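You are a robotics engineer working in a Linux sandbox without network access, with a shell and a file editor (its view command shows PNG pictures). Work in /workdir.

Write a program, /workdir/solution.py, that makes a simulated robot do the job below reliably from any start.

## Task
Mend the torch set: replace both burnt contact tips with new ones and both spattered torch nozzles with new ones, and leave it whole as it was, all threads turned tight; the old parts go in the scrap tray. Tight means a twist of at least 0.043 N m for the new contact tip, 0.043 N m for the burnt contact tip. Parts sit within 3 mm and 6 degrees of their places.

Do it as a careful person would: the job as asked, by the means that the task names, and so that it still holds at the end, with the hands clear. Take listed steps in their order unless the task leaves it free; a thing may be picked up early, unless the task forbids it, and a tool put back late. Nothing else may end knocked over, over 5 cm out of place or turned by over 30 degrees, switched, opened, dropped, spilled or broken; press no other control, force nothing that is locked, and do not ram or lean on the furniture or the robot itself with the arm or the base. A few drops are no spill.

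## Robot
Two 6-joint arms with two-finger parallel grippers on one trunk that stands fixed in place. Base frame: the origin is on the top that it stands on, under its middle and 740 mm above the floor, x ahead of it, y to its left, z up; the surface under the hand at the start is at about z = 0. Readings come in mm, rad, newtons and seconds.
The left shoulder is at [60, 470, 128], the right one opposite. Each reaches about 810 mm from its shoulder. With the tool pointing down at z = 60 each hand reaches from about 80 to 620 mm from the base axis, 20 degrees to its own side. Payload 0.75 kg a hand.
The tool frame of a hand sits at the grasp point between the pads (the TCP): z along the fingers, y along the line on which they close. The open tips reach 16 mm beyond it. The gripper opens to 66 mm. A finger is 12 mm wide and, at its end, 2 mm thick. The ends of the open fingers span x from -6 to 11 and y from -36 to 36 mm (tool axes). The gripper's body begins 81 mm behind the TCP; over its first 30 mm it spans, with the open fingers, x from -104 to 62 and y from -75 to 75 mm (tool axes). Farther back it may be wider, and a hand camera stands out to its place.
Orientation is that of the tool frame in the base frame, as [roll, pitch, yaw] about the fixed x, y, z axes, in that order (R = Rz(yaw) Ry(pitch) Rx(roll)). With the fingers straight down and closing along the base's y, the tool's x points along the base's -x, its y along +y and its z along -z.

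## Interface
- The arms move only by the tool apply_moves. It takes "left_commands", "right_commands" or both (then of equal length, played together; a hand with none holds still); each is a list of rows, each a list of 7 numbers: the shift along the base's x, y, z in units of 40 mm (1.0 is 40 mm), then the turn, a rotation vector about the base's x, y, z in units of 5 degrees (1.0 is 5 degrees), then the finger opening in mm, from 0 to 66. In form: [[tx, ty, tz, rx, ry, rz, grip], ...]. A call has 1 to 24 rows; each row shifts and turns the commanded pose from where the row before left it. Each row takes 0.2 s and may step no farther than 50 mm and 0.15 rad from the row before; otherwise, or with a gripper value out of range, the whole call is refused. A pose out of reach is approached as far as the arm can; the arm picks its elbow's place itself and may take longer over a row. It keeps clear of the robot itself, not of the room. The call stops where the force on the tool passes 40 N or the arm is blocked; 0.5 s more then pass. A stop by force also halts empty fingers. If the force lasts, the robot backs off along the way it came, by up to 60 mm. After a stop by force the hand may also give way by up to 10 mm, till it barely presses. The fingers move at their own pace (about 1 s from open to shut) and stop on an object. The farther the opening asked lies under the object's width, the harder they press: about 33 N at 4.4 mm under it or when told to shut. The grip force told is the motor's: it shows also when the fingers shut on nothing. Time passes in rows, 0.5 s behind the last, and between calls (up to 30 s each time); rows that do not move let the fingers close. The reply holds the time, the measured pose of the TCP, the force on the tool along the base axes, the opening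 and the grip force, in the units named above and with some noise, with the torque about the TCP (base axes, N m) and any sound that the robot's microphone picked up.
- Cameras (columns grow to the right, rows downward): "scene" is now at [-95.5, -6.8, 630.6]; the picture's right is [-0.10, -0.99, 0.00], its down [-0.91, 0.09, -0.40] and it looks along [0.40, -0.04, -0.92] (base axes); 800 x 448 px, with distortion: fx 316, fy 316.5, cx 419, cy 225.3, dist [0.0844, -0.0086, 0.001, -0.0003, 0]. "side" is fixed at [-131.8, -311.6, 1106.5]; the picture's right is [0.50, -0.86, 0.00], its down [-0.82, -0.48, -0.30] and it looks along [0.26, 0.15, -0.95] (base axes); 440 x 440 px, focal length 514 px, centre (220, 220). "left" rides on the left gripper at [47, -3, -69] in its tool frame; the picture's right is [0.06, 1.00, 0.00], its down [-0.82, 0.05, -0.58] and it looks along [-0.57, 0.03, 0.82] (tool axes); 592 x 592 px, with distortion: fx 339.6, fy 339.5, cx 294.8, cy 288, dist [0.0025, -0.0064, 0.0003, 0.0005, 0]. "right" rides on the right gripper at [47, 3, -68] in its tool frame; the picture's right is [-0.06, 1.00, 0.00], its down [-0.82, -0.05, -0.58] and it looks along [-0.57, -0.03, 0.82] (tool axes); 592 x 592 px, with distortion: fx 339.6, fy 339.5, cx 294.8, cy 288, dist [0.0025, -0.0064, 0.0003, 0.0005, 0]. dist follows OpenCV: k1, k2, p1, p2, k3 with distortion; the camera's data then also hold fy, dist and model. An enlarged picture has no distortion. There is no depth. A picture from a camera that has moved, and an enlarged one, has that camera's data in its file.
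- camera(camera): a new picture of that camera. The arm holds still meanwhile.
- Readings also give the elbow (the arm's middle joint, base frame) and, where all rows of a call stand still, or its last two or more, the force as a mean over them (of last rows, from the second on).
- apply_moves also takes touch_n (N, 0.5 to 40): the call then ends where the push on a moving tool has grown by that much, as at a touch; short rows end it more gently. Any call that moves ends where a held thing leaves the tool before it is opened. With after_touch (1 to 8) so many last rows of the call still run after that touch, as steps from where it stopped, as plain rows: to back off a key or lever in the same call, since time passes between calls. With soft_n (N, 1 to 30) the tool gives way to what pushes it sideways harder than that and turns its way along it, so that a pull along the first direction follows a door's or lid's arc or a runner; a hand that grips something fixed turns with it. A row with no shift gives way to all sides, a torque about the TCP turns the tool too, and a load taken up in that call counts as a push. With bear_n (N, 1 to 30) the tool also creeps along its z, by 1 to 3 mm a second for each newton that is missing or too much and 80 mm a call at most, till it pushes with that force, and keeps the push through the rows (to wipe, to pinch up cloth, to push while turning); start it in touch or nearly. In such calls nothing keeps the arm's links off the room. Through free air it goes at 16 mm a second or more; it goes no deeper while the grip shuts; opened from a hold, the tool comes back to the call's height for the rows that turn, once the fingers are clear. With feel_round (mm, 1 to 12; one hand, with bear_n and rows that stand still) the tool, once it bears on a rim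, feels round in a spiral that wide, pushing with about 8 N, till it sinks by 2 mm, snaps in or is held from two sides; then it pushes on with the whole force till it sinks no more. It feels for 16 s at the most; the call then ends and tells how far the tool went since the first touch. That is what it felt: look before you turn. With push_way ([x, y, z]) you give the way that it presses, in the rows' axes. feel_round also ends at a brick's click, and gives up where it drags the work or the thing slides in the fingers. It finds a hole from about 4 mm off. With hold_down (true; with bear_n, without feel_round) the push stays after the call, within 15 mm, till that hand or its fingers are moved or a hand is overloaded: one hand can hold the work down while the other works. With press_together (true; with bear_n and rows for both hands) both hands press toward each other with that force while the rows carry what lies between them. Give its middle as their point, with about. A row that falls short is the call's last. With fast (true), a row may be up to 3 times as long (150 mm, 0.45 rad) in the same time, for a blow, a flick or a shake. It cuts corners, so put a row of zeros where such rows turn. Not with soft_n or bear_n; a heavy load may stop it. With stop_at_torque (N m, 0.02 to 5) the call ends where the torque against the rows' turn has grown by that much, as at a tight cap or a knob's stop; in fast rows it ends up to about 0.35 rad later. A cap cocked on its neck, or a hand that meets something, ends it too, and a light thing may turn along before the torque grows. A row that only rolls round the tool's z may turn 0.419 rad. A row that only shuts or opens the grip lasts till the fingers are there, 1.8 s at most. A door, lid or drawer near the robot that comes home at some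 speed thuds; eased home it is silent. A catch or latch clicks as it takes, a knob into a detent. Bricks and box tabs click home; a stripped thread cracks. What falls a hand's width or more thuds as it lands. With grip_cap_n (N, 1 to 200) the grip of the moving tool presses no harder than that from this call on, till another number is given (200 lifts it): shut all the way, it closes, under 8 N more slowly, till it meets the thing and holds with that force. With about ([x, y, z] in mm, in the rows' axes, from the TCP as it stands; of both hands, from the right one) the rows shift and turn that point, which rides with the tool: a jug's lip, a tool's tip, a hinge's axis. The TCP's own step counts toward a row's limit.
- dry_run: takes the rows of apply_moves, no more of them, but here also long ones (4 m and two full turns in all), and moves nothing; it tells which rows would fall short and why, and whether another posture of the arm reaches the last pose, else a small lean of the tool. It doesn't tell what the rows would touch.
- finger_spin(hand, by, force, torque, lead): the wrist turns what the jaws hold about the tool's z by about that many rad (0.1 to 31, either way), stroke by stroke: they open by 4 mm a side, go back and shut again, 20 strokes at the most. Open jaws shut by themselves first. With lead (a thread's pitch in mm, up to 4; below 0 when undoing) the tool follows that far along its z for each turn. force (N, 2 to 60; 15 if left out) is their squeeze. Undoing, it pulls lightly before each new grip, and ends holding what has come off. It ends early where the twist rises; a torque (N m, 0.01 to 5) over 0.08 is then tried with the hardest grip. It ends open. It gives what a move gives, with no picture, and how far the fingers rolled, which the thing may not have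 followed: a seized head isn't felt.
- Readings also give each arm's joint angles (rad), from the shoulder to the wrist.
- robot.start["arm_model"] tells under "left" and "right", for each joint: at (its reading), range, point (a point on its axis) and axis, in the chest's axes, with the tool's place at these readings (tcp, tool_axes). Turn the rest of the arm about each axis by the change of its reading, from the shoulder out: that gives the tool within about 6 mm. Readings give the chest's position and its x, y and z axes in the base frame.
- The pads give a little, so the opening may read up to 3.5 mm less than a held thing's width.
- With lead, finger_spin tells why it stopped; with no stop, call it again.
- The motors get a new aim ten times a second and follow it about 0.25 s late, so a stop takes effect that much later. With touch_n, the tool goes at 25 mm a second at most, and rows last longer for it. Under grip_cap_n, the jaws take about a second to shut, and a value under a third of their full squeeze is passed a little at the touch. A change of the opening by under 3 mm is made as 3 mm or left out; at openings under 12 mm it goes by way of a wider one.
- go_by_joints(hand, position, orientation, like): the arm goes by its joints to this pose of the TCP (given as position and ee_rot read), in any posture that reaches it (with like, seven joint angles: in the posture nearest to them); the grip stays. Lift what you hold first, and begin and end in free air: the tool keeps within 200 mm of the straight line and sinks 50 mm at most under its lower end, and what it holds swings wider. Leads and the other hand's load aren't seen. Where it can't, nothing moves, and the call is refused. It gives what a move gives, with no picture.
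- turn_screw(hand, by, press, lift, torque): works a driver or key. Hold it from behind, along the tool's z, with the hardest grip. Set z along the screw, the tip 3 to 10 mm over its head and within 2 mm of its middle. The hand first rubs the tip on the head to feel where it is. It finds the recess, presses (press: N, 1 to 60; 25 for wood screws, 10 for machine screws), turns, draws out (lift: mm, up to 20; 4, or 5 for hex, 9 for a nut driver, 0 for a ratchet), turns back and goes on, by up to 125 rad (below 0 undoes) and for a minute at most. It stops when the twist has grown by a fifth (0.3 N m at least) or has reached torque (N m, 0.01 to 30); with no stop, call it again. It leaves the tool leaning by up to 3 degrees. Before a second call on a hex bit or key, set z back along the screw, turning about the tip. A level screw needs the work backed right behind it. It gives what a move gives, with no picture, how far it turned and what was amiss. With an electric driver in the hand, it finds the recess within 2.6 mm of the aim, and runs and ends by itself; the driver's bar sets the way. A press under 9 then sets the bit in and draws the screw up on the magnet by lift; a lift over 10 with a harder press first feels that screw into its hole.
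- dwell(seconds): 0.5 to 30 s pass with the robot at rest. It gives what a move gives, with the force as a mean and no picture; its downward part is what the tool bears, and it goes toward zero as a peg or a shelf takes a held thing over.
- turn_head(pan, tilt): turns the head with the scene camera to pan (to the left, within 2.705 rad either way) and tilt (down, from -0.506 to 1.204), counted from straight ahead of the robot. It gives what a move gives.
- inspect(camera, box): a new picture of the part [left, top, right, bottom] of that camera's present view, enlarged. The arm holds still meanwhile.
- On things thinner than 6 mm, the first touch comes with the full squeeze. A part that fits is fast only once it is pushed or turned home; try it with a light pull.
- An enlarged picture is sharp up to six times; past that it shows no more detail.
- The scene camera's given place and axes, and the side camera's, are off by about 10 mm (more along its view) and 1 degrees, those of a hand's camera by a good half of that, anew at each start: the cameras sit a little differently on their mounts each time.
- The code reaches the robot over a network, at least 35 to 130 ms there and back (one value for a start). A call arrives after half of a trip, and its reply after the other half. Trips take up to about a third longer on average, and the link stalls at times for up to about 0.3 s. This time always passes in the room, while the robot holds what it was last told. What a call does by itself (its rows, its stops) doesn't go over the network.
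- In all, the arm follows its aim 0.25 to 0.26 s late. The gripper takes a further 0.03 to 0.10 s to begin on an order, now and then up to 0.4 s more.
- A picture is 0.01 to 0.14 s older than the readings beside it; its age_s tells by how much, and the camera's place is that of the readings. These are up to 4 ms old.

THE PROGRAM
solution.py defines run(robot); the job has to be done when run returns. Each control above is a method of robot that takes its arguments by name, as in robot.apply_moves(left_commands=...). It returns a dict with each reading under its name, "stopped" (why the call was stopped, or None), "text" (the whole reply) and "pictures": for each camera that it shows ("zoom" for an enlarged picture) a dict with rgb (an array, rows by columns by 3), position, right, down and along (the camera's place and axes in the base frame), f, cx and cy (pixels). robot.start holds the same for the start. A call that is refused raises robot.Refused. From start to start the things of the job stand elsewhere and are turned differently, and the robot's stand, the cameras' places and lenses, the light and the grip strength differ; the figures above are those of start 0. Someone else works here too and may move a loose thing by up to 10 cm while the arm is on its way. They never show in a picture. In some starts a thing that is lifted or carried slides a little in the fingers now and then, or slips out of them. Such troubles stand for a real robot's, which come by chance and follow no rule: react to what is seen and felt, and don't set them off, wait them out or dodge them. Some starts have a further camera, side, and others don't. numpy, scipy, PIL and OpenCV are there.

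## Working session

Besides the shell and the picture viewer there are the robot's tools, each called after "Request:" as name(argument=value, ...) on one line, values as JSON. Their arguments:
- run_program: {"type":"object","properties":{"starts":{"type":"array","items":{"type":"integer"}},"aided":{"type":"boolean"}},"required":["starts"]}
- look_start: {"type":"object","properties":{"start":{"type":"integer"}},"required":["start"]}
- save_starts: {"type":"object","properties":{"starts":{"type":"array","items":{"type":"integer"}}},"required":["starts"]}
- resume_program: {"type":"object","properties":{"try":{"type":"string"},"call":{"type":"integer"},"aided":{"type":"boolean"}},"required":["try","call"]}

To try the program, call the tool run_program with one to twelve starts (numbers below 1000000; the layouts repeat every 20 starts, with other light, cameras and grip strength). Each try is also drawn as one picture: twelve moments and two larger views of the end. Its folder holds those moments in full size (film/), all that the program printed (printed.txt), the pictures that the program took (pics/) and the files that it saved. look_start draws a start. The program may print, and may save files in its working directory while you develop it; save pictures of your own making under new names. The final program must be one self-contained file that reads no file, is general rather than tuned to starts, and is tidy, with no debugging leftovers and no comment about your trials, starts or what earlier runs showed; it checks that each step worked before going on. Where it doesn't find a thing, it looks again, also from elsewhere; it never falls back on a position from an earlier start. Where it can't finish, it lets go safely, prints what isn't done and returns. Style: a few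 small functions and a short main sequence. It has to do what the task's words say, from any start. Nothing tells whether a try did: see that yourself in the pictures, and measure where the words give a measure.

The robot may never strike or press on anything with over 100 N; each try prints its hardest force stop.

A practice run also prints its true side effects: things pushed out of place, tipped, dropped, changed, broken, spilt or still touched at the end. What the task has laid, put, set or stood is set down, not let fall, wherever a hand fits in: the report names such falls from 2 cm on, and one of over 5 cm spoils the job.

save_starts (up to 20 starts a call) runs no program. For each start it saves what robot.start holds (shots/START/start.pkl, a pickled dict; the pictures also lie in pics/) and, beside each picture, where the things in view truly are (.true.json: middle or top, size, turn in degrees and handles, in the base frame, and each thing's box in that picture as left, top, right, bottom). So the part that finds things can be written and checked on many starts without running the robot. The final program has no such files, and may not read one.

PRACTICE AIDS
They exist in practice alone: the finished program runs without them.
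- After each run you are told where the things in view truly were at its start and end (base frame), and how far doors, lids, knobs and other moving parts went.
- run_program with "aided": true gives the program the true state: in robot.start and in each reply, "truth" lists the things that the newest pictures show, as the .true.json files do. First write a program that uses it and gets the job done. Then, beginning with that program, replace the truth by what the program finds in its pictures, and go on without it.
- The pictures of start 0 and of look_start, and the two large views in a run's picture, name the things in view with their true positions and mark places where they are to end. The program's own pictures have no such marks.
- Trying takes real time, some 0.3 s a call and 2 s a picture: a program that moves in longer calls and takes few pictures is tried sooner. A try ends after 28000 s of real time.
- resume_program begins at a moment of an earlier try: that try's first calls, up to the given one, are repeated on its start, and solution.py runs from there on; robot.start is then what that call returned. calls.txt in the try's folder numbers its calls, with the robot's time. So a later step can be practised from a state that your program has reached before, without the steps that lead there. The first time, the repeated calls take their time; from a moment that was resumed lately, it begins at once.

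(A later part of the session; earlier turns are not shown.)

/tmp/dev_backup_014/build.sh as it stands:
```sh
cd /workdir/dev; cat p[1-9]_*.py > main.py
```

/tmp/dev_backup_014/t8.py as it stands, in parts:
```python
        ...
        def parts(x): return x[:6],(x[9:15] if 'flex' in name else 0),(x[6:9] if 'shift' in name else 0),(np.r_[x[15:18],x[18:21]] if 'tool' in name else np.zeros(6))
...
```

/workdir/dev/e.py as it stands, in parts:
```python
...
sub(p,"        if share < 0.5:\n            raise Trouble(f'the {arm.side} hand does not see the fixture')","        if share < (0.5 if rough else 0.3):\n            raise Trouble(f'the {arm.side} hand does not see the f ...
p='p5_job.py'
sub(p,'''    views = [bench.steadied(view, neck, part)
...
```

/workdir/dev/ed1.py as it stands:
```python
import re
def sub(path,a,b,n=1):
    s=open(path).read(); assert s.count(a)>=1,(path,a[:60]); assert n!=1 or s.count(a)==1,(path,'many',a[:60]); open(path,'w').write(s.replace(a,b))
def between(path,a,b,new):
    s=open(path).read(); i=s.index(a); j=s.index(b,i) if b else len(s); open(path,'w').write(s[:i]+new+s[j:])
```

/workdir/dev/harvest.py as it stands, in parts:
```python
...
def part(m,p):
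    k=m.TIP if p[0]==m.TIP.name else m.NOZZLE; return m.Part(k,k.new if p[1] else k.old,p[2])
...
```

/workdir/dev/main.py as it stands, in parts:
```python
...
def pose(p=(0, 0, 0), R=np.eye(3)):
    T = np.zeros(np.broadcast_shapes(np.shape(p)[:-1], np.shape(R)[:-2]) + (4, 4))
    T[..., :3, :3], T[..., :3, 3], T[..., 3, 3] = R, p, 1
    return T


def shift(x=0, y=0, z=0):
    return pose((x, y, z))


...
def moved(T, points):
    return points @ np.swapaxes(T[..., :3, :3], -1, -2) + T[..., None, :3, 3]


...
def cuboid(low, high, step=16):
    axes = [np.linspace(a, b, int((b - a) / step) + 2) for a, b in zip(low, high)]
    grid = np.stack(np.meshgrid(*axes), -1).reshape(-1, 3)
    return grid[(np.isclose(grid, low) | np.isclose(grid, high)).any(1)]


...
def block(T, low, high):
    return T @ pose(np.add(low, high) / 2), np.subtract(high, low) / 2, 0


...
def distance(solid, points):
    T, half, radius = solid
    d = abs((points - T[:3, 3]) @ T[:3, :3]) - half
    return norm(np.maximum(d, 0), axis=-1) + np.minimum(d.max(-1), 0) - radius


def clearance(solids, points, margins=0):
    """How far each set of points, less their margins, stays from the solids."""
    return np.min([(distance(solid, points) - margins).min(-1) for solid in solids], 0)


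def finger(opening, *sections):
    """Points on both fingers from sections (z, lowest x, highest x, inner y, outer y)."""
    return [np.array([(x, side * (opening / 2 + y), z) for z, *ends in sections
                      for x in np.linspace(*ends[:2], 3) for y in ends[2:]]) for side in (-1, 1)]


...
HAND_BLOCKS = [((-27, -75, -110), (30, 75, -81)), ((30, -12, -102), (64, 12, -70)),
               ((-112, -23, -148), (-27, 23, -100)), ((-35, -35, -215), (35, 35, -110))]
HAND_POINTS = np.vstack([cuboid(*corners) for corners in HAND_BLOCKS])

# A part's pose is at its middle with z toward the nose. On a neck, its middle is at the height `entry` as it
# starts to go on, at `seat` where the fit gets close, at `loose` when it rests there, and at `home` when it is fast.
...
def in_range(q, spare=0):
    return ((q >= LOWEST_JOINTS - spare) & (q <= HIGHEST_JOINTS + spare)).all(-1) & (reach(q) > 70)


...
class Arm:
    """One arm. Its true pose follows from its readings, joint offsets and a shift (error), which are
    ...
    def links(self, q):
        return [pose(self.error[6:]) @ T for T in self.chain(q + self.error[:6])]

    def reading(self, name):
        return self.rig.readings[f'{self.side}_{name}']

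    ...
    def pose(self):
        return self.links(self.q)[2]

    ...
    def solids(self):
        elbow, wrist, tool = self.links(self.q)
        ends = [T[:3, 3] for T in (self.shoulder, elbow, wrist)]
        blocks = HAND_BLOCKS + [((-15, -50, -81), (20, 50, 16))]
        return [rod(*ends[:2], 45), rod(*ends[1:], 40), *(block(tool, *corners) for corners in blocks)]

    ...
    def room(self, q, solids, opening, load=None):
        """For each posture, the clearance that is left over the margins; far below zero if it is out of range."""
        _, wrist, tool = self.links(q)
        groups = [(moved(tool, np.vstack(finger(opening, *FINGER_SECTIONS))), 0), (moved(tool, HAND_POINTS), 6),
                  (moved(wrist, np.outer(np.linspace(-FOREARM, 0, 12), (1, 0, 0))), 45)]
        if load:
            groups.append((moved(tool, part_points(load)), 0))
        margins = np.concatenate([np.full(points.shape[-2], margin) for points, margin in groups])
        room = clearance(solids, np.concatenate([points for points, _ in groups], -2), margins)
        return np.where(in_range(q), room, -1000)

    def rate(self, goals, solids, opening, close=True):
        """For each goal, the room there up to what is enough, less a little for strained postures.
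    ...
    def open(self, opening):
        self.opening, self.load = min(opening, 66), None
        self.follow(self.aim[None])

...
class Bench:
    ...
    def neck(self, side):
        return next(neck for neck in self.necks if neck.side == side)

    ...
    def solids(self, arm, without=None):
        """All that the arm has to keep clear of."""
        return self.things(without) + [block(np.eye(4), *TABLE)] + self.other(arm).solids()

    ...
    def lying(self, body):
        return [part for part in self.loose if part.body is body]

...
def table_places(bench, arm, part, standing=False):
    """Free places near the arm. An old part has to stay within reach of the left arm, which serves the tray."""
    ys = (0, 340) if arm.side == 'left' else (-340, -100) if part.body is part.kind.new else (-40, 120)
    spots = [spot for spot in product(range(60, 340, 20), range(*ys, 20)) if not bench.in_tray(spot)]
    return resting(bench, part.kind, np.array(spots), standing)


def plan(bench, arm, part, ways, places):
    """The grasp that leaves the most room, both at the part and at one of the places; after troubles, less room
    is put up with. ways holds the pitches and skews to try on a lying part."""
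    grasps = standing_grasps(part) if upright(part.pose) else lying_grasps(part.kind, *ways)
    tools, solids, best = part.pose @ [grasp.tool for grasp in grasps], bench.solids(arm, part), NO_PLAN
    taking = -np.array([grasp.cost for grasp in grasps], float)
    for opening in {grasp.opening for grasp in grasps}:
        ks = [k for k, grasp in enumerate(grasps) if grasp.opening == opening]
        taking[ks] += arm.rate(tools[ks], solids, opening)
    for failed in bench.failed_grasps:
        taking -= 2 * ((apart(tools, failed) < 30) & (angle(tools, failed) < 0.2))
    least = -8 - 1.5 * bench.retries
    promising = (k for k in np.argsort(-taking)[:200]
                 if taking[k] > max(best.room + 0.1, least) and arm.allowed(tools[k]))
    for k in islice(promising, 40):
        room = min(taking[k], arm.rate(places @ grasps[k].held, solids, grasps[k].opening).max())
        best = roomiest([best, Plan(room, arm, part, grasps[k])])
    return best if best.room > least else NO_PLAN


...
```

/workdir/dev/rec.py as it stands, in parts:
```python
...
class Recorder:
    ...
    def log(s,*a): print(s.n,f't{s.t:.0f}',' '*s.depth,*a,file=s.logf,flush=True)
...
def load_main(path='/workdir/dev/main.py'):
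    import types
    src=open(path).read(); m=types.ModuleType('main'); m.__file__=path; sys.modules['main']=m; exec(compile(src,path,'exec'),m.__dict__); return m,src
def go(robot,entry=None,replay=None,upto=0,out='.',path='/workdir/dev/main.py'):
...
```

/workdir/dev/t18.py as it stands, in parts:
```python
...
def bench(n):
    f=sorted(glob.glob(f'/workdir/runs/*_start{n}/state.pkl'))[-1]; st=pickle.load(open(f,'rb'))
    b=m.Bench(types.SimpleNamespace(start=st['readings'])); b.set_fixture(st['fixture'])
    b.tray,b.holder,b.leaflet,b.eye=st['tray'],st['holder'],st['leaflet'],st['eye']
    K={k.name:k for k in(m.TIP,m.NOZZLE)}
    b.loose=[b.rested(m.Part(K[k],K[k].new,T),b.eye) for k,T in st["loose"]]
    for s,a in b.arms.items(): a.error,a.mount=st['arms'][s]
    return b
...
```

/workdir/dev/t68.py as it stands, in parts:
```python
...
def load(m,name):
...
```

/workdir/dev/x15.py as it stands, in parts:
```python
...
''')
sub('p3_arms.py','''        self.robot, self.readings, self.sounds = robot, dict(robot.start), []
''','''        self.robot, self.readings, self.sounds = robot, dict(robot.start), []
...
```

Request:
run_program(starts=[7001,7012,7013,7014,7015,7016,7017,7018,7019,7020,7021,7022], aided=false)

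```text
start 7001: the program ran to its end; ended at 1013 s after 631 calls; force stops 0; side effects: none; picture: runs/057_start7001/film.png
truly, at the start (base frame, mm): new contact tip middle [133.0, -221.0, 5.0], turned 129.0 degrees; new torch nozzle middle [103.0, -16.0, 13.0], turned -115.0 degrees; new contact tip middle [21.0, -317.0, 5.0], turned -45.0 degrees; new torch nozzle middle [274.0, -13.0, 12.0], turned -23.0 degrees; burnt contact tip middle [197.0, 15.0, 149.0], turned -90.0 degrees; burnt contact tip middle [197.0, -135.0, 149.0], turned -90.0 degrees; spattered torch nozzle middle [197.0, 15.0, 135.0], turned -90.0 degrees; spattered torch nozzle middle [197.0, -135.0, 135.0], turned -90.0 degrees; scrap tray top [177.0, 222.0, 4.0], turned -88.0 degrees; torch neck leaflet middle [424.0, 66.0, 133.0], turned -85.0 degrees; tripod work light middle [149.0, 856.0, -40.0], turned 90.0 degrees; scrap tray middle [177.0, 222.0, 15.0], turned -88.0 degrees
truly, at the end (base frame, mm): new contact tip middle [197.0, -135.0, 149.0], turned -86.0 degrees; new torch nozzle middle [197.0, -135.0, 135.0], turned -76.0 degrees; new contact tip middle [197.0, 15.0, 149.0], turned 168.0 degrees; new torch nozzle middle [197.0, 15.0, 135.0], turned -163.0 degrees; burnt contact tip middle [185.0, 177.0, 20.0], turned 41.0 degrees; burnt contact tip middle [229.0, 268.0, 20.0], turned 6.0 degrees; spattered torch nozzle middle [139.0, 174.0, 34.0], turned -121.0 degrees; spattered torch nozzle middle [233.0, 223.0, 34.0], turned -28.0 degrees; scrap tray top [177.0, 222.0, 4.0], turned -88.0 degrees; tripod work light middle [149.0, 856.0, -40.0], turned 90.0 degrees; scrap tray middle [177.0, 222.0, 15.0], turned -88.0 degrees

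start 7012: the program ran to its end; ended at 976 s after 585 calls; force stops 0; side effects: none; picture: runs/057_start7012/film.png
truly, at the start (base frame, mm): new contact tip middle [100.0, -97.0, 5.0], turned -87.0 degrees; new torch nozzle middle [39.0, -224.0, 13.0], turned 15.0 degrees; new contact tip middle [247.0, -170.0, 5.0], turned -21.0 degrees; new torch nozzle middle [190.0, -192.0, 20.0], turned 124.0 degrees; burnt contact tip middle [197.0, 65.0, 149.0], turned -90.0 degrees; burnt contact tip middle [197.0, -85.0, 149.0], turned -90.0 degrees; spattered torch nozzle middle [197.0, 65.0, 135.0], turned -90.0 degrees; spattered torch nozzle middle [197.0, -85.0, 135.0], turned -90.0 degrees; scrap tray top [134.0, 229.0, 4.0], turned -64.0 degrees; torch neck leaflet middle [423.0, -50.0, 133.0], turned -84.0 degrees; scrap tray middle [134.0, 229.0, 15.0], turned -64.0 degrees
truly, at the end (base frame, mm): new contact tip middle [197.0, 65.0, 149.0], turned -131.0 degrees; new torch nozzle middle [197.0, -85.0, 135.0], turned -164.0 degrees; new contact tip middle [197.0, -85.0, 149.0], turned -57.0 degrees; new torch nozzle middle [197.0, 65.0, 135.0], turned -172.0 degrees; burnt contact tip middle [97.0, 212.0, 20.0], turned 127.0 degrees; burnt contact tip middle [199.0, 210.0, 20.0], turned 5.0 degrees; spattered torch nozzle middle [118.0, 169.0, 34.0], turned -121.0 degrees; spattered torch nozzle middle [138.0, 234.0, 34.0], turned -121.0 degrees; scrap tray top [134.0, 228.0, 4.0], turned -64.0 degrees; scrap tray middle [134.0, 228.0, 15.0], turned -64.0 degrees

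start 7013: the program ran to its end; ended at 1055 s after 627 calls; force stops 0; side effects: none; picture: runs/057_start7013/film.png
truly, at the start (base frame, mm): new contact tip middle [32.0, -85.0, 5.0], turned -130.0 degrees; new torch nozzle middle [115.0, -2.0, 13.0], turned -163.0 degrees; new contact tip middle [104.0, -116.0, 5.0], turned 22.0 degrees; new torch nozzle middle [244.0, -253.0, 13.0], turned 81.0 degrees; burnt contact tip middle [197.0, 65.0, 149.0], turned -90.0 degrees; burnt contact tip middle [197.0, -85.0, 149.0], turned -90.0 degrees; spattered torch nozzle middle [197.0, 65.0, 135.0], turned -90.0 degrees; spattered torch nozzle middle [197.0, -85.0, 135.0], turned -90.0 degrees; scrap tray top [243.0, 282.0, 4.0], turned -117.0 degrees; torch neck leaflet middle [507.0, -42.0, 133.0], turned -91.0 degrees; scrap tray middle [243.0, 282.0, 15.0], turned -117.0 degrees
truly, at the end (base frame, mm): new contact tip middle [197.0, 65.0, 149.0], turned -38.0 degrees; new torch nozzle middle [197.0, -85.0, 135.0], turned -33.0 degrees; new contact tip middle [197.0, -85.0, 149.0], turned -22.0 degrees; new torch nozzle middle [197.0, 65.0, 135.0], turned -128.0 degrees; burnt contact tip middle [228.0, 246.0, 20.0], turned 41.0 degrees; burnt contact tip middle [250.0, 284.0, 20.0], turned 36.0 degrees; spattered torch nozzle middle [265.0, 228.0, 34.0], turned -91.0 degrees; spattered torch nozzle middle [309.0, 303.0, 34.0], turned -121.0 degrees; scrap tray top [243.0, 282.0, 4.0], turned -117.0 degrees; scrap tray middle [243.0, 282.0, 15.0], turned -117.0 degrees; tripod work light middle [149.0, 906.0, -40.0], turned 90.0 degrees

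start 7014: the program ran to its end; ended at 1189 s after 811 calls; force stops 0; side effects: none; picture: runs/057_start7014/film.png
truly, at the start (base frame, mm): new contact tip middle [79.0, 23.0, 5.0], turned -30.0 degrees; new torch nozzle middle [183.0, -78.0, 23.0], turned -31.0 degrees; new contact tip middle [18.0, -235.0, 5.0], turned -176.0 degrees; new torch nozzle middle [83.0, -317.0, 27.0], turned 129.0 degrees; burnt contact tip middle [147.0, 15.0, 149.0], turned -90.0 degrees; burnt contact tip middle [147.0, -135.0, 149.0], turned -90.0 degrees; spattered torch nozzle middle [147.0, 15.0, 135.0], turned -90.0 degrees; spattered torch nozzle middle [147.0, -135.0, 135.0], turned -90.0 degrees; scrap tray top [144.0, 269.0, 4.0], turned -70.0 degrees; scrap tray middle [144.0, 269.0, 15.0], turned -70.0 degrees; tripod work light middle [99.0, 856.0, -40.0], turned 90.0 degrees
truly, at the end (base frame, mm): new contact tip middle [147.0, 15.0, 149.0], turned 74.0 degrees; new torch nozzle middle [147.0, 15.0, 135.0], turned -30.0 degrees; new contact tip middle [147.0, -135.0, 149.0], turned -68.0 degrees; new torch nozzle middle [147.0, -135.0, 135.0], turned -22.0 degrees; burnt contact tip middle [208.0, 245.0, 20.0], turned 37.0 degrees; burnt contact tip middle [108.0, 257.0, 20.0], turned 137.0 degrees; spattered torch nozzle middle [122.0, 214.0, 34.0], turned 31.0 degrees; spattered torch nozzle middle [192.0, 286.0, 34.0], turned 121.0 degrees; scrap tray top [144.0, 269.0, 4.0], turned -70.0 degrees; scrap tray middle [144.0, 269.0, 15.0], turned -70.0 degrees; tripod work light middle [99.0, 856.0, -40.0], turned 90.0 degrees
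renew: the left hand does not get to the contact tip
renew: the right hand does not get to the contact tip

start 7015: the program ran to its end; ended at 972 s after 581 calls; force stops 0; side effects: none; picture: runs/057_start7015/film.png
truly, at the start (base frame, mm): new contact tip middle [142.0, 44.0, 5.0], turned 131.0 degrees; new torch nozzle middle [225.0, -194.0, 13.0], turned 62.0 degrees; new contact tip middle [58.0, -305.0, 5.0], turned -167.0 degrees; new torch nozzle middle [248.0, -372.0, 13.0], turned -46.0 degrees; burnt contact tip middle [197.0, 65.0, 149.0], turned -90.0 degrees; burnt contact tip middle [197.0, -85.0, 149.0], turned -90.0 degrees; spattered torch nozzle middle [197.0, 65.0, 135.0], turned -90.0 degrees; spattered torch nozzle middle [197.0, -85.0, 135.0], turned -90.0 degrees; scrap tray top [109.0, 251.0, 4.0], turned -97.0 degrees; torch neck leaflet middle [374.0, -10.0, 133.0], turned -85.0 degrees; scrap tray middle [109.0, 251.0, 15.0], turned -97.0 degrees
truly, at the end (base frame, mm): new contact tip middle [197.0, 65.0, 149.0], turned 131.0 degrees; new torch nozzle middle [197.0, -85.0, 135.0], turned -118.0 degrees; new contact tip middle [197.0, -85.0, 149.0], turned -83.0 degrees; new torch nozzle middle [197.0, 65.0, 135.0], turned -108.0 degrees; burnt contact tip middle [150.0, 202.0, 20.0], turned 38.0 degrees; burnt contact tip middle [64.0, 257.0, 20.0], turned 94.0 degrees; spattered torch nozzle middle [102.0, 202.0, 34.0], turned -1.0 degrees; spattered torch nozzle middle [155.0, 249.0, 34.0], turned -150.0 degrees; scrap tray top [109.0, 251.0, 4.0], turned -97.0 degrees; scrap tray middle [109.0, 251.0, 15.0], turned -97.0 degrees; tripod work light middle [149.0, 906.0, -40.0], turned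 90.0 degrees

start 7016: the program ran to its end; ended at 1058 s after 642 calls; force stops 0; side effects: none; picture: runs/057_start7016/film.png
truly, at the start (base frame, mm): new contact tip middle [216.0, -358.0, 5.0], turned -51.0 degrees; new torch nozzle middle [9.0, -96.0, 13.0], turned 101.0 degrees; new contact tip middle [48.0, -82.0, 5.0], turned 136.0 degrees; new torch nozzle middle [115.0, -136.0, 22.0], turned 114.0 degrees; burnt contact tip middle [147.0, 15.0, 149.0], turned -90.0 degrees; burnt contact tip middle [147.0, -135.0, 149.0], turned -90.0 degrees; spattered torch nozzle middle [147.0, 15.0, 135.0], turned -90.0 degrees; spattered torch nozzle middle [147.0, -135.0, 135.0], turned -90.0 degrees; scrap tray top [25.0, 247.0, 4.0], turned -85.0 degrees; torch neck leaflet middle [394.0, -161.0, 133.0], turned -75.0 degrees; tripod work light middle [99.0, 856.0, -40.0], turned 90.0 degrees
truly, at the end (base frame, mm): new contact tip middle [147.0, -135.0, 149.0], turned 147.0 degrees; new torch nozzle middle [147.0, -135.0, 135.0], turned -149.0 degrees; new contact tip middle [147.0, 15.0, 149.0], turned 126.0 degrees; new torch nozzle middle [147.0, 15.0, 135.0], turned -45.0 degrees; burnt contact tip middle [75.0, 250.0, 20.0], turned 9.0 degrees; burnt contact tip middle [76.0, 204.0, 20.0], turned -23.0 degrees; spattered torch nozzle middle [-13.0, 195.0, 34.0], turned -118.0 degrees; spattered torch nozzle middle [28.0, 245.0, 34.0], turned -150.0 degrees; scrap tray top [25.0, 247.0, 4.0], turned -85.0 degrees; tripod work light middle [99.0, 856.0, -40.0], turned 90.0 degrees; torch neck leaflet middle [394.0, -161.0, 133.0], turned -75.0 degrees

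start 7017: the program ran to its end; ended at 966 s after 582 calls; force stops 0; side effects: none; picture: runs/057_start7017/film.png
truly, at the start (base frame, mm): new contact tip middle [66.0, -136.0, 5.0], turned 166.0 degrees; new torch nozzle middle [161.0, -86.0, 23.0], turned -73.0 degrees; new contact tip middle [36.0, -212.0, 5.0], turned 82.0 degrees; new torch nozzle middle [87.0, -70.0, 17.0], turned -123.0 degrees; burnt contact tip middle [147.0, 15.0, 149.0], turned -90.0 degrees; burnt contact tip middle [147.0, -135.0, 149.0], turned -90.0 degrees; spattered torch nozzle middle [147.0, 15.0, 135.0], turned -90.0 degrees; spattered torch nozzle middle [147.0, -135.0, 135.0], turned -90.0 degrees; scrap tray top [139.0, 227.0, 4.0], turned -128.0 degrees; tripod work light middle [99.0, 856.0, -40.0], turned 90.0 degrees; scrap tray middle [139.0, 227.0, 15.0], turned -128.0 degrees
truly, at the end (base frame, mm): new contact tip middle [147.0, 15.0, 149.0], turned -127.0 degrees; new torch nozzle middle [147.0, 15.0, 135.0], turned 70.0 degrees; new contact tip middle [147.0, -135.0, 149.0], turned -40.0 degrees; new torch nozzle middle [147.0, -135.0, 135.0], turned -52.0 degrees; burnt contact tip middle [176.0, 266.0, 20.0], turned 41.0 degrees; burnt contact tip middle [209.0, 238.0, 20.0], turned 0.0 degrees; spattered torch nozzle middle [153.0, 169.0, 34.0], turned 30.0 degrees; spattered torch nozzle middle [147.0, 230.0, 34.0], turned -2.0 degrees; scrap tray top [139.0, 226.0, 4.0], turned -128.0 degrees; tripod work light middle [99.0, 856.0, -40.0], turned 90.0 degrees; scrap tray middle [139.0, 226.0, 15.0], turned -128.0 degrees

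start 7018: the program ran to its end; ended at 1013 s after 598 calls; force stops 0; side effects: none; picture: runs/057_start7018/film.png
truly, at the start (base frame, mm): new contact tip middle [58.0, -144.0, 5.0], turned -147.0 degrees; new torch nozzle middle [219.0, -172.0, 12.0], turned -154.0 degrees; new contact tip middle [244.0, -226.0, 5.0], turned 163.0 degrees; new torch nozzle middle [178.0, -9.0, 23.0], turned 179.0 degrees; burnt contact tip middle [197.0, 65.0, 149.0], turned -90.0 degrees; burnt contact tip middle [197.0, -85.0, 149.0], turned -90.0 degrees; spattered torch nozzle middle [197.0, 65.0, 135.0], turned -90.0 degrees; spattered torch nozzle middle [197.0, -85.0, 135.0], turned -90.0 degrees; scrap tray top [118.0, 243.0, 4.0], turned -59.0 degrees; torch neck leaflet middle [448.0, -78.0, 133.0], turned -101.0 degrees; scrap tray middle [118.0, 243.0, 15.0], turned -59.0 degrees
truly, at the end (base frame, mm): new contact tip middle [197.0, 65.0, 149.0], turned -116.0 degrees; new torch nozzle middle [197.0, -85.0, 135.0], turned -135.0 degrees; new contact tip middle [197.0, -85.0, 149.0], turned -178.0 degrees; new torch nozzle middle [197.0, 65.0, 135.0], turned 55.0 degrees; burnt contact tip middle [80.0, 218.0, 20.0], turned 136.0 degrees; burnt contact tip middle [186.0, 231.0, 20.0], turned -27.0 degrees; spattered torch nozzle middle [108.0, 182.0, 34.0], turned -122.0 degrees; spattered torch nozzle middle [122.0, 241.0, 34.0], turned -29.0 degrees; scrap tray top [118.0, 243.0, 4.0], turned -59.0 degrees; scrap tray middle [118.0, 243.0, 15.0], turned -59.0 degrees; tripod work light middle [149.0, 906.0, -40.0], turned 90.0 degrees

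start 7019: the program ran to its end; ended at 1144 s after 686 calls; force stops 0; side effects: none; picture: runs/057_start7019/film.png
truly, at the start (base frame, mm): new contact tip middle [206.0, -350.0, 5.0], turned 17.0 degrees; new torch nozzle middle [142.0, -58.0, 23.0], turned -50.0 degrees; new contact tip middle [165.0, -197.0, 5.0], turned -91.0 degrees; new torch nozzle middle [122.0, -170.0, 23.0], turned -2.0 degrees; burnt contact tip middle [147.0, 15.0, 149.0], turned -90.0 degrees; burnt contact tip middle [147.0, -135.0, 149.0], turned -90.0 degrees; spattered torch nozzle middle [147.0, 15.0, 135.0], turned -90.0 degrees; spattered torch nozzle middle [147.0, -135.0, 135.0], turned -90.0 degrees; scrap tray top [106.0, 256.0, 4.0], turned -79.0 degrees; tripod work light middle [99.0, 856.0, -40.0], turned 90.0 degrees
truly, at the end (base frame, mm): new contact tip middle [147.0, -135.0, 149.0], turned -178.0 degrees; new torch nozzle middle [147.0, 15.0, 135.0], turned -57.0 degrees; new contact tip middle [147.0, 15.0, 149.0], turned -59.0 degrees; new torch nozzle middle [147.0, -135.0, 135.0], turned -76.0 degrees; burnt contact tip middle [70.0, 248.0, 20.0], turned 128.0 degrees; burnt contact tip middle [81.0, 203.0, 20.0], turned 68.0 degrees; spattered torch nozzle middle [124.0, 215.0, 34.0], turned 33.0 degrees; spattered torch nozzle middle [158.0, 264.0, 34.0], turned 120.0 degrees; scrap tray top [106.0, 256.0, 4.0], turned -79.0 degrees; scrap tray middle [106.0, 256.0, 15.0], turned -79.0 degrees; tripod work light middle [99.0, 856.0, -40.0], turned 90.0 degrees
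renew: the right arm stopped in row 8 (right hand): the held thing left the tool

start 7020: the program ran to its end; ended at 1000 s after 588 calls; force stops 0; side effects: none; picture: runs/057_start7020/film.png
truly, at the start (base frame, mm): new contact tip middle [266.0, -418.0, 5.0], turned -3.0 degrees; new torch nozzle middle [65.0, -224.0, 13.0], turned 151.0 degrees; new contact tip middle [231.0, -342.0, 5.0], turned 101.0 degrees; new torch nozzle middle [220.0, -262.0, 13.0], turned -7.0 degrees; burnt contact tip middle [147.0, 15.0, 149.0], turned -90.0 degrees; burnt contact tip middle [147.0, -135.0, 149.0], turned -90.0 degrees; spattered torch nozzle middle [147.0, 15.0, 135.0], turned -90.0 degrees; spattered torch nozzle middle [147.0, -135.0, 135.0], turned -90.0 degrees; scrap tray top [24.0, 219.0, 4.0], turned -85.0 degrees; tripod work light middle [99.0, 856.0, -40.0], turned 90.0 degrees
truly, at the end (base frame, mm): new contact tip middle [147.0, -135.0, 149.0], turned -176.0 degrees; new torch nozzle middle [147.0, 15.0, 135.0], turned -50.0 degrees; new contact tip middle [147.0, 15.0, 149.0], turned -37.0 degrees; new torch nozzle middle [147.0, -135.0, 135.0], turned -143.0 degrees; burnt contact tip middle [-21.0, 261.0, 20.0], turned -20.0 degrees; burnt contact tip middle [79.0, 182.0, 20.0], turned -28.0 degrees; spattered torch nozzle middle [-13.0, 171.0, 34.0], turned -116.0 degrees; spattered torch nozzle middle [30.0, 218.0, 34.0], turned -155.0 degrees; scrap tray top [24.0, 219.0, 4.0], turned -85.0 degrees; tripod work light middle [99.0, 856.0, -40.0], turned 90.0 degrees

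start 7021: the program ran to its end; ended at 975 s after 612 calls; force stops 0; side effects: none; picture: runs/057_start7021/film.png
truly, at the start (base frame, mm): new contact tip middle [133.0, -221.0, 5.0], turned 129.0 degrees; new torch nozzle middle [103.0, -16.0, 13.0], turned -114.0 degrees; new contact tip middle [21.0, -317.0, 5.0], turned -45.0 degrees; new torch nozzle middle [274.0, -13.0, 12.0], turned -23.0 degrees; burnt contact tip middle [197.0, 15.0, 149.0], turned -90.0 degrees; burnt contact tip middle [197.0, -135.0, 149.0], turned -90.0 degrees; spattered torch nozzle middle [197.0, 15.0, 135.0], turned -90.0 degrees; spattered torch nozzle middle [197.0, -135.0, 135.0], turned -90.0 degrees; scrap tray top [177.0, 222.0, 4.0], turned -88.0 degrees; tripod work light middle [149.0, 856.0, -40.0], turned 90.0 degrees; scrap tray middle [177.0, 222.0, 15.0], turned -88.0 degrees; torch neck leaflet middle [424.0, 66.0, 133.0], turned -85.0 degrees
truly, at the end (base frame, mm): new contact tip middle [197.0, -135.0, 149.0], turned -63.0 degrees; new torch nozzle middle [197.0, -135.0, 135.0], turned -71.0 degrees; new contact tip middle [197.0, 15.0, 149.0], turned -145.0 degrees; new torch nozzle middle [197.0, 16.0, 135.0], turned -155.0 degrees; burnt contact tip middle [186.0, 175.0, 20.0], turned 40.0 degrees; burnt contact tip middle [227.0, 268.0, 20.0], turned 12.0 degrees; spattered torch nozzle middle [140.0, 174.0, 34.0], turned -120.0 degrees; spattered torch nozzle middle [230.0, 223.0, 34.0], turned -27.0 degrees; scrap tray top [177.0, 222.0, 4.0], turned -88.0 degrees; tripod work light middle [149.0, 856.0, -40.0], turned 90.0 degrees; scrap tray middle [177.0, 222.0, 15.0], turned -88.0 degrees

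start 7022: the program ran to its end; ended at 961 s after 587 calls; force stops 0; side effects: none; picture: runs/057_start7022/film.png
truly, at the start (base frame, mm): new contact tip middle [53.0, -249.0, 5.0], turned 101.0 degrees; new torch nozzle middle [115.0, -84.0, 13.0], turned -107.0 degrees; new contact tip middle [40.0, -73.0, 5.0], turned -140.0 degrees; new torch nozzle middle [24.0, -185.0, 13.0], turned -173.0 degrees; burnt contact tip middle [197.0, 15.0, 149.0], turned -90.0 degrees; burnt contact tip middle [197.0, -135.0, 149.0], turned -90.0 degrees; spattered torch nozzle middle [197.0, 15.0, 135.0], turned -90.0 degrees; spattered torch nozzle middle [197.0, -135.0, 135.0], turned -90.0 degrees; scrap tray top [104.0, 196.0, 4.0], turned -67.0 degrees; tripod work light middle [149.0, 856.0, -40.0], turned 90.0 degrees
truly, at the end (base frame, mm): new contact tip middle [197.0, -135.0, 149.0], turned -23.0 degrees; new torch nozzle middle [197.0, 15.0, 135.0], turned 155.0 degrees; new contact tip middle [197.0, 15.0, 149.0], turned -10.0 degrees; new torch nozzle middle [197.0, -135.0, 135.0], turned -118.0 degrees; burnt contact tip middle [69.0, 179.0, 20.0], turned 127.0 degrees; burnt contact tip middle [170.0, 175.0, 20.0], turned 10.0 degrees; spattered torch nozzle middle [84.0, 140.0, 34.0], turned -121.0 degrees; spattered torch nozzle middle [114.0, 195.0, 34.0], turned -148.0 degrees; scrap tray top [104.0, 196.0, 4.0], turned -67.0 degrees; tripod work light middle [149.0, 856.0, -40.0], turned 90.0 degrees
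```

```bash
cd /workdir/dev; grep -c "does not get to" /workdir/runs/0[3-5]*/log.txt | grep -v ":0"; cat > t88.py <<'EOF'
"""at each 'does not get to': the obstacles' points in the tool frame"""
import rec,sys,numpy as np,pickle,io,contextlib
out=[]
def one(run,last):
    def entry(m,R):
        g=m.grab
        def grab(bench,arm,part,grasp,lift):
            try: return g(bench,arm,part,grasp,lift)
            except m.Trouble as e:
                if 'does not get' in str(e):
                    T=arm.pose; res=[]
                    for s in bench.solids(arm,part):
                        f=m.moved(T,np.vstack(m.finger(arm.reading('width'),*m.FINGER_SECTIONS))); h=m.moved(T,m.HAND_POINTS)
                        for nm,P in(('finger',f),('hand',h)):
                            d=m.distance(s,P); k=d.argmin()
                            if d[k]<(16 if nm=='hand' else 6): res.append((round(float(d[k]),1),nm,m.moved(m.inv(T),P[k][None])[0].round().tolist(),s[0][:3,3].round().tolist(),s[2]))
                    tops=[m.moved(m.inv(T),(n.pose[:3,3]+(0,0,n.parts[-1].pose[2,3]+n.parts[-1].kind.length/2 if n.parts else 141))[None])[0].round().tolist() for n in bench.necks]
                    out.append((run,R.n,arm.side,T[:3,2].round(2).tolist(),(T[:3,3]-(part.pose@grasp.tool)[:3,3]).round(1).tolist(),arm.reading('width'),tops,sorted(res)[:4]))
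                    if R.n>=last: raise rec.Done
                raise
        m.grab=grab; m.run(R)
    folder='/workdir/runs/'+run
    with contextlib.redirect_stdout(io.StringIO()): rec.go(None,entry,folder,10**6,'/workdir/dev/tmp',folder+'/main_copy.py')
for run in sys.argv[1:]:
    last=[int(l.split()[0]) for l in open(f'/workdir/runs/{run}/log.txt') if 'does not get' in l][-1]
    one(run,last)
for o in out:
    print(*o[:-1])
    for r in o[-1]: print('     ',r)
EOF
rs=$(grep -l "does not get to" /workdir/runs/0{36,38,39,42,43,54,56,57}*/log.txt | cut -d/ -f4); echo $rs; set -- $rs; (python t88.py $1 $3 $5 $7 > o1.txt &  python t88.py $2 $4 $6 $8 > o2.txt; wait); cat o1.txt o2.txt
```

```text
/workdir/runs/036_start4027/log.txt:1
/workdir/runs/038_start77019/log.txt:1
/workdir/runs/039_start4034/log.txt:1
/workdir/runs/039_start5014/log.txt:1
/workdir/runs/043_start6014/log.txt:1
/workdir/runs/043_start6015/log.txt:1
/workdir/runs/057_start7014/log.txt:2
036_start4027 038_start77019 039_start4034 039_start5014 043_start6014 043_start6015 057_start7014
036_start4027 608 right [-0.42, 0.27, -0.86] [8.1, -5.3, 12.6] 41.8 [[60.0, -90.0, -187.0], [-10.0, -217.0, -146.0]]
039_start4034 414 left [-0.04, -0.17, -0.98] [0.2, 2.4, 13.5] 24.6 [[-101.0, -162.0, -105.0], [-63.0, -15.0, -107.0]]
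      (2.2, 'hand', [-69.0, -8.0, -100.0], [149.0, 16.0, 124.0], 7)
      (10.8, 'hand', [-69.0, -8.0, -100.0], [149.0, 16.0, 98.0], 11.5)
043_start6014 395 right [0.01, 0.01, -1.0] [1.2, 1.4, 16.6] 23.9 [[-100.0, -133.0, -134.0], [-60.0, 11.0, -109.0]]
      (-1.3, 'hand', [-55.0, 8.0, -100.0], [141.0, 17.0, 124.0], 7)
      (9.6, 'hand', [-55.0, 8.0, -100.0], [141.0, 17.0, 98.0], 11.5)
      (14.2, 'hand', [64.0, -12.0, -70.0], [-93.0, 2.0, 351.0], 30)
057_start7014 405 left [-0.04, -0.17, -0.98] [0.8, 2.0, 13.7] 23.5 [[-99.0, -162.0, -104.0], [-62.0, -15.0, -108.0]]
      (1.6, 'hand', [-55.0, -8.0, -100.0], [153.0, 15.0, 124.0], 7)
      (10.1, 'hand', [-55.0, -8.0, -100.0], [153.0, 15.0, 99.0], 11.5)
057_start7014 474 right [0.0, 0.01, -1.0] [1.2, 2.1, 17.7] 25.4 [[-88.0, -142.0, -132.0], [-61.0, 5.0, -108.0]]
      (-1.1, 'hand', [-55.0, 8.0, -100.0], [153.0, 15.0, 124.0], 7)
      (10.1, 'hand', [-55.0, 8.0, -100.0], [153.0, 15.0, 99.0], 11.5)
      (12.9, 'hand', [64.0, -12.0, -70.0], [-83.0, -0.0, 352.0], 30)
038_start77019 421 right [-0.24, 0.01, -0.97] [1.8, 1.3, 8.7] 19.9 [[-60.0, -58.0, -124.0], [-55.0, -208.0, -102.0]]
      (-1.6, 'finger', [9.0, -10.0, 16.0], [153.0, -61.0, 6.0], 0)
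      (10.3, 'hand', [-27.0, -60.0, -81.0], [148.0, -136.0, 99.0], 11.5)
      (14.8, 'hand', [-27.0, -60.0, -81.0], [148.0, -136.0, 124.0], 7)
      (16.0, 'hand', [64.0, -12.0, -70.0], [421.0, 16.0, 105.0], 0)
039_start5014 415 right [0.01, 0.01, -1.0] [1.9, 3.2, 15.8] 23.8 [[-101.0, -134.0, -135.0], [-60.0, 10.0, -110.0]]
      (-1.7, 'hand', [-55.0, 8.0, -100.0], [135.0, 3.0, 124.0], 7)
      (8.4, 'hand', [-55.0, 8.0, -100.0], [135.0, 3.0, 99.0], 11.5)
      (15.9, 'hand', [64.0, -12.0, -70.0], [-99.0, -10.0, 351.0], 30)
043_start6015 378 left [0.12, -0.13, -0.99] [-0.1, 2.0, 8.3] 19.5 [[56.0, -158.0, -115.0], [-45.0, -45.0, -110.0]]
      (1.2, 'finger', [-1.0, -11.0, 16.0], [204.0, -12.0, 5.0], 0)
      (5.8, 'finger', [-27.0, -40.0, -55.0], [212.0, 63.0, 62.0], 13)
      (7.5, 'hand', [-27.0, -45.0, -81.0], [199.0, 63.0, 98.0], 11.5)
      (7.7, 'hand', [-35.0, -35.0, -110.0], [199.0, 63.0, 124.0], 7)
```

```bash
cd /workdir/dev; sed -n '/renew left contact tip/,/> put_on/p' /workdir/runs/057_start7014/log.txt | grep "plan \|TROUBLE\|travel\|creep\|shut\|lay_aside" | grep -v "260\." | sed 's/  */ /g' | cut -c1-150; for r in /workdir/runs/0{3[6-9],4,5}*_start*; do s=${r##*start}; if [ $((s%20)) = 14 ]; then echo $r $(grep -c "does not get" $r/log.txt); grep -B8 "> grab" $r/log.txt | grep "travel" | awk '$6<110 && $6>30' | grep "\[ *[5-9][0-9]\.[0-9]* *-\?[0-9]\?[0-9]\.[0-9]* " | sed 's/  */ /g' | cut -c1-120; fi; done
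```

```text
375 t615 plan room -7.7 left [85.1 22.3 4.3] toolz [-0. -0.2 -1. ] w 10 o 24 skew 15 cost 1.0
383 t615 plan room -7.8 right [85.1 22.3 4.3] toolz [-0. -0.2 -1. ] w 10 o 24 skew 15 cost 1.0
390 t615 plan room -7.7 left [85.1 22.3 4.3] toolz [-0. -0.2 -1. ] w 10 o 21 skew 20 cost 2.7
396 t615 plan room -7.4 right [85.1 22.3 4.3] toolz [ 0. 0. -1.] w 10 o 26 skew 20 cost 0.8
397 t626 > travel left [93.3 30.2 62.6] z [-0. -0.2 -1. ] q [-1.5 0.3 1.8 -0.1 0.9 -1.2]
405 t639 creep l miss [ 0.8 2. 13.7] F [-0.9, 1.1, -0.5]
405 t639 TROUBLE grab the left hand does not get to the contact tip
433 t653 plan room -8.3 left [85.1 22.7 4.2] toolz [ 0. -0.2 -1. ] w 10 o 25 skew 30 cost 3.0
445 t653 plan room -8.4 right [85.1 22.7 4.2] toolz [ 0. -0.2 -1. ] w 10 o 25 skew 30 cost 3.0
454 t653 plan none
460 t653 plan room -7.2 right [85.1 22.7 4.2] toolz [ 0. 0. -1.] w 10 o 26 skew 20 cost 0.8
461 t666 > travel right [91. 20.8 61.1] z [ 0. 0. -1.] q [ 1.5 0.6 1.3 -0. 1.3 1.7]
474 t687 creep r miss [ 1.2 2.1 17.7] F [1.4, 0.4, 0.0]
474 t687 TROUBLE grab the right hand does not get to the contact tip
501 t701 plan room -8.2 left [85.1 22.7 4.4] toolz [ 0. -0.2 -1. ] w 10 o 25 skew 30 cost 3.0
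512 t701 plan room -8.4 right [85.1 22.7 4.4] toolz [ 0. -0.2 -1. ] w 10 o 25 skew 30 cost 3.0
523 t701 plan room -10.7 left [85.1 22.7 4.4] toolz [-0.2 0.1 -1. ] w 10 o 20 skew 0 cost 0.3
530 t701 plan room -9.1 right [85.1 22.7 4.4] toolz [ 0. 0. -1.] w 10 o 26 skew 20 cost 0.8
531 t716 > travel left [90.7 31.6 62.8] z [ 0. -0.2 -1. ] q [-1.5 0.3 1.8 -0. 0.9 -1.5]
540 t731 creep l miss [-0.7 1.6 1.8] F [-0.2, 0.5, -0.5]
541 t733 shut w 8.4 f 32.6 p [89.5 26.5 20.3]
/workdir/runs/038_start4034 0
/workdir/runs/039_start4034 1
/workdir/runs/039_start5014 1
/workdir/runs/039_start5054 0
/workdir/runs/040_start4034 0
/workdir/runs/041_start4034 0
/workdir/runs/043_start6014 1
/workdir/runs/043_start6034 0
/workdir/runs/057_start7014 2
```

```bash
cd /workdir/dev; (python t68.py 057_start7014 368 & python t68.py 043_start6014 360; wait) >/dev/null; (python t68.py 039_start5014 360 & python t68.py 043_start6015 360; wait) > /dev/null; cat > t89.py <<'EOF'
import rec,numpy as np,sys,time
from t68 import load,explain
m,_=rec.load_main()
old=m.Arm.room
BL=[m.block(np.eye(4),*c) for c in m.HAND_BLOCKS]
def room(self,q,solids,opening,load=None):
    r=old(self,q,solids,opening,load); tool=self.links(q)[2]
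    S=[s for s in solids if 0<s[2]<15]
    if not S: return r
    ends=np.array([(T@(0,0,h[2],1))[:3] for T,h,_ in S])
    return np.minimum(r,m.clearance(BL,m.moved(m.inv(tool),ends),np.array([s[2] for s in S])+float(sys.argv[1])))
for name in sys.argv[2:]:
  for f in (old,room):
    m.Arm.room=f
    b,kind,places=load(m,name); b.retries=3
    part=min(b.lying(kind.new),key=lambda p:abs(p.pose[1,3]-30)); print('==',name,f is room,part.pose[:3,3])
    for arm in b.arms.values():
        for ways,pl in ((m.DIRECT,places),(m.RELAY,m.table_places(b,arm,part))):
            p=m.plan(b,arm,part,ways,pl)
            if p.arm:
                T=p.part.pose@p.grasp.tool; n=b.neck('left')
                print(f'  {p.room:.1f}',arm.side,'z',T[:3,2].round(2),'x',T[:3,0].round(2),'w',p.grasp.width,'cost',round(p.grasp.cost,1),'top',m.moved(m.inv(T),n.pose[None,:3,3]+(0,0,141))[0].round())
            else: print('  none')
EOF
python t89.py 6 057_start7014_368 043_start6014_360 039_start5014_360
```

```text
== 057_start7014_368 False [85.1 22.7  4.2]
  1.5 left z [ 0.1  0.1 -1. ] x [-0.9  0.5 -0. ] w 10 cost 0.5 top [ -57.   49. -116.]
  1.5 left z [ 0.1  0.1 -1. ] x [-0.9  0.5 -0. ] w 10 cost 0.5 top [ -57.   49. -116.]
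  1.4 right z [ 0.1  0.1 -1. ] x [-0.9  0.5 -0. ] w 10 cost 0.5 top [ -57.   49. -116.]
  1.4 right z [ 0.1  0.1 -1. ] x [-0.9  0.5 -0. ] w 10 cost 0.5 top [ -57.   49. -116.]
== 057_start7014_368 True [85.1 22.7  4.2]
  1.5 left z [ 0.1  0.1 -1. ] x [-0.9  0.5 -0. ] w 10 cost 0.5 top [ -57.   49. -116.]
  1.5 left z [ 0.1  0.1 -1. ] x [-0.9  0.5 -0. ] w 10 cost 0.5 top [ -57.   49. -116.]
  1.4 right z [ 0.1  0.1 -1. ] x [-0.9  0.5 -0. ] w 10 cost 0.5 top [ -57.   49. -116.]
  1.4 right z [ 0.1  0.1 -1. ] x [-0.9  0.5 -0. ] w 10 cost 0.5 top [ -57.   49. -116.]
== 043_start6014_360 False [74.  24.5  4.2]
  0.9 left z [ 0.1  0.1 -1. ] x [-0.9  0.5 -0. ] w 10 cost 0.5 top [ -56.   49. -116.]
  0.9 left z [ 0.1  0.1 -1. ] x [-0.9  0.5 -0. ] w 10 cost 0.5 top [ -56.   49. -116.]
  0.8 right z [ 0.1  0.1 -1. ] x [-0.9  0.5 -0. ] w 10 cost 0.5 top [ -56.   49. -116.]
  0.8 right z [ 0.1  0.1 -1. ] x [-0.9  0.5 -0. ] w 10 cost 0.5 top [ -56.   49. -116.]
== 043_start6014_360 True [74.  24.5  4.2]
  0.9 left z [ 0.1  0.1 -1. ] x [-0.9  0.5 -0. ] w 10 cost 0.5 top [ -56.   49. -116.]
  0.9 left z [ 0.1  0.1 -1. ] x [-0.9  0.5 -0. ] w 10 cost 0.5 top [ -56.   49. -116.]
  0.8 right z [ 0.1  0.1 -1. ] x [-0.9  0.5 -0. ] w 10 cost 0.5 top [ -56.   49. -116.]
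  0.8 right z [ 0.1  0.1 -1. ] x [-0.9  0.5 -0. ] w 10 cost 0.5 top [ -56.   49. -116.]
== 039_start5014_360 False [67.4 11.2  4.5]
  0.9 left z [ 0.1  0.1 -1. ] x [-0.9  0.5 -0. ] w 10 cost 0.5 top [ -56.   50. -116.]
  0.9 left z [ 0.1  0.1 -1. ] x [-0.9  0.5 -0. ] w 10 cost 0.5 top [ -56.   50. -116.]
  0.7 right z [ 0.1  0.1 -1. ] x [-0.9  0.5 -0. ] w 10 cost 0.5 top [ -56.   50. -116.]
  0.7 right z [ 0.1  0.1 -1. ] x [-0.9  0.5 -0. ] w 10 cost 0.5 top [ -56.   50. -116.]
== 039_start5014_360 True [67.4 11.2  4.5]
  0.9 left z [ 0.1  0.1 -1. ] x [-0.9  0.5 -0. ] w 10 cost 0.5 top [ -56.   50. -116.]
  0.9 left z [ 0.1  0.1 -1. ] x [-0.9  0.5 -0. ] w 10 cost 0.5 top [ -56.   50. -116.]
  0.7 right z [ 0.1  0.1 -1. ] x [-0.9  0.5 -0. ] w 10 cost 0.5 top [ -56.   50. -116.]
  0.7 right z [ 0.1  0.1 -1. ] x [-0.9  0.5 -0. ] w 10 cost 0.5 top [ -56.   50. -116.]
```

```bash
cd /workdir/dev; python - <<'EOF'
from ed1 import sub
sub('p3_arms.py','''        """For each posture, the clearance that is left over the margins; far below zero if it is out of range."""
''','''        """For each posture, the clearance that is left over the margins; far below zero if it is out of range.
        The ends of rods are measured against the hand too, as they could poke in between its points."""
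''')
sub('p3_arms.py','''        return np.where(in_range(q), room, -1000)

    def rate''','''        ends = np.array([(*(T @ shift(z=half[2]))[:3, 3], radius) for T, half, radius in solids if radius])
        poke = clearance(HAND_SOLIDS, moved(inv(tool), ends[:, :3]), ends[:, 3] + 3)
        return np.where(in_range(q), np.minimum(room, poke), -1000)

    def rate''')
sub('p1_shapes.py','''HAND_POINTS = np.vstack([cuboid(*corners) for corners in HAND_BLOCKS])
''','''HAND_POINTS = np.vstack([cuboid(*corners) for corners in HAND_BLOCKS])
HAND_SOLIDS = [block(np.eye(4), *corners) for corners in HAND_BLOCKS]
''')
sub('p5_job.py','least = -8 - 1.5 * bench.retries','least = -9 - bench.retries')
EOF
sh build.sh; awk 'length>120' main.py; grep -n "renew left contact tip" /workdir/runs/057_start7014/log.txt | head -1; grep -n "renew left contact tip" /workdir/runs/043_start6014/log.txt | head -1; grep -n "renew left contact tip" /workdir/runs/039_start5014/log.txt | head -1;  printf "import sys\nsys.path.insert(0,'/workdir/dev')\nimport rec\ndef run(robot):\n    rec.go(robot)\n" > /workdir/solution.py
```

```text
366:361 t615  > renew left contact tip
352:345 t576  > renew left contact tip
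372:367 t601  > renew left contact tip
```

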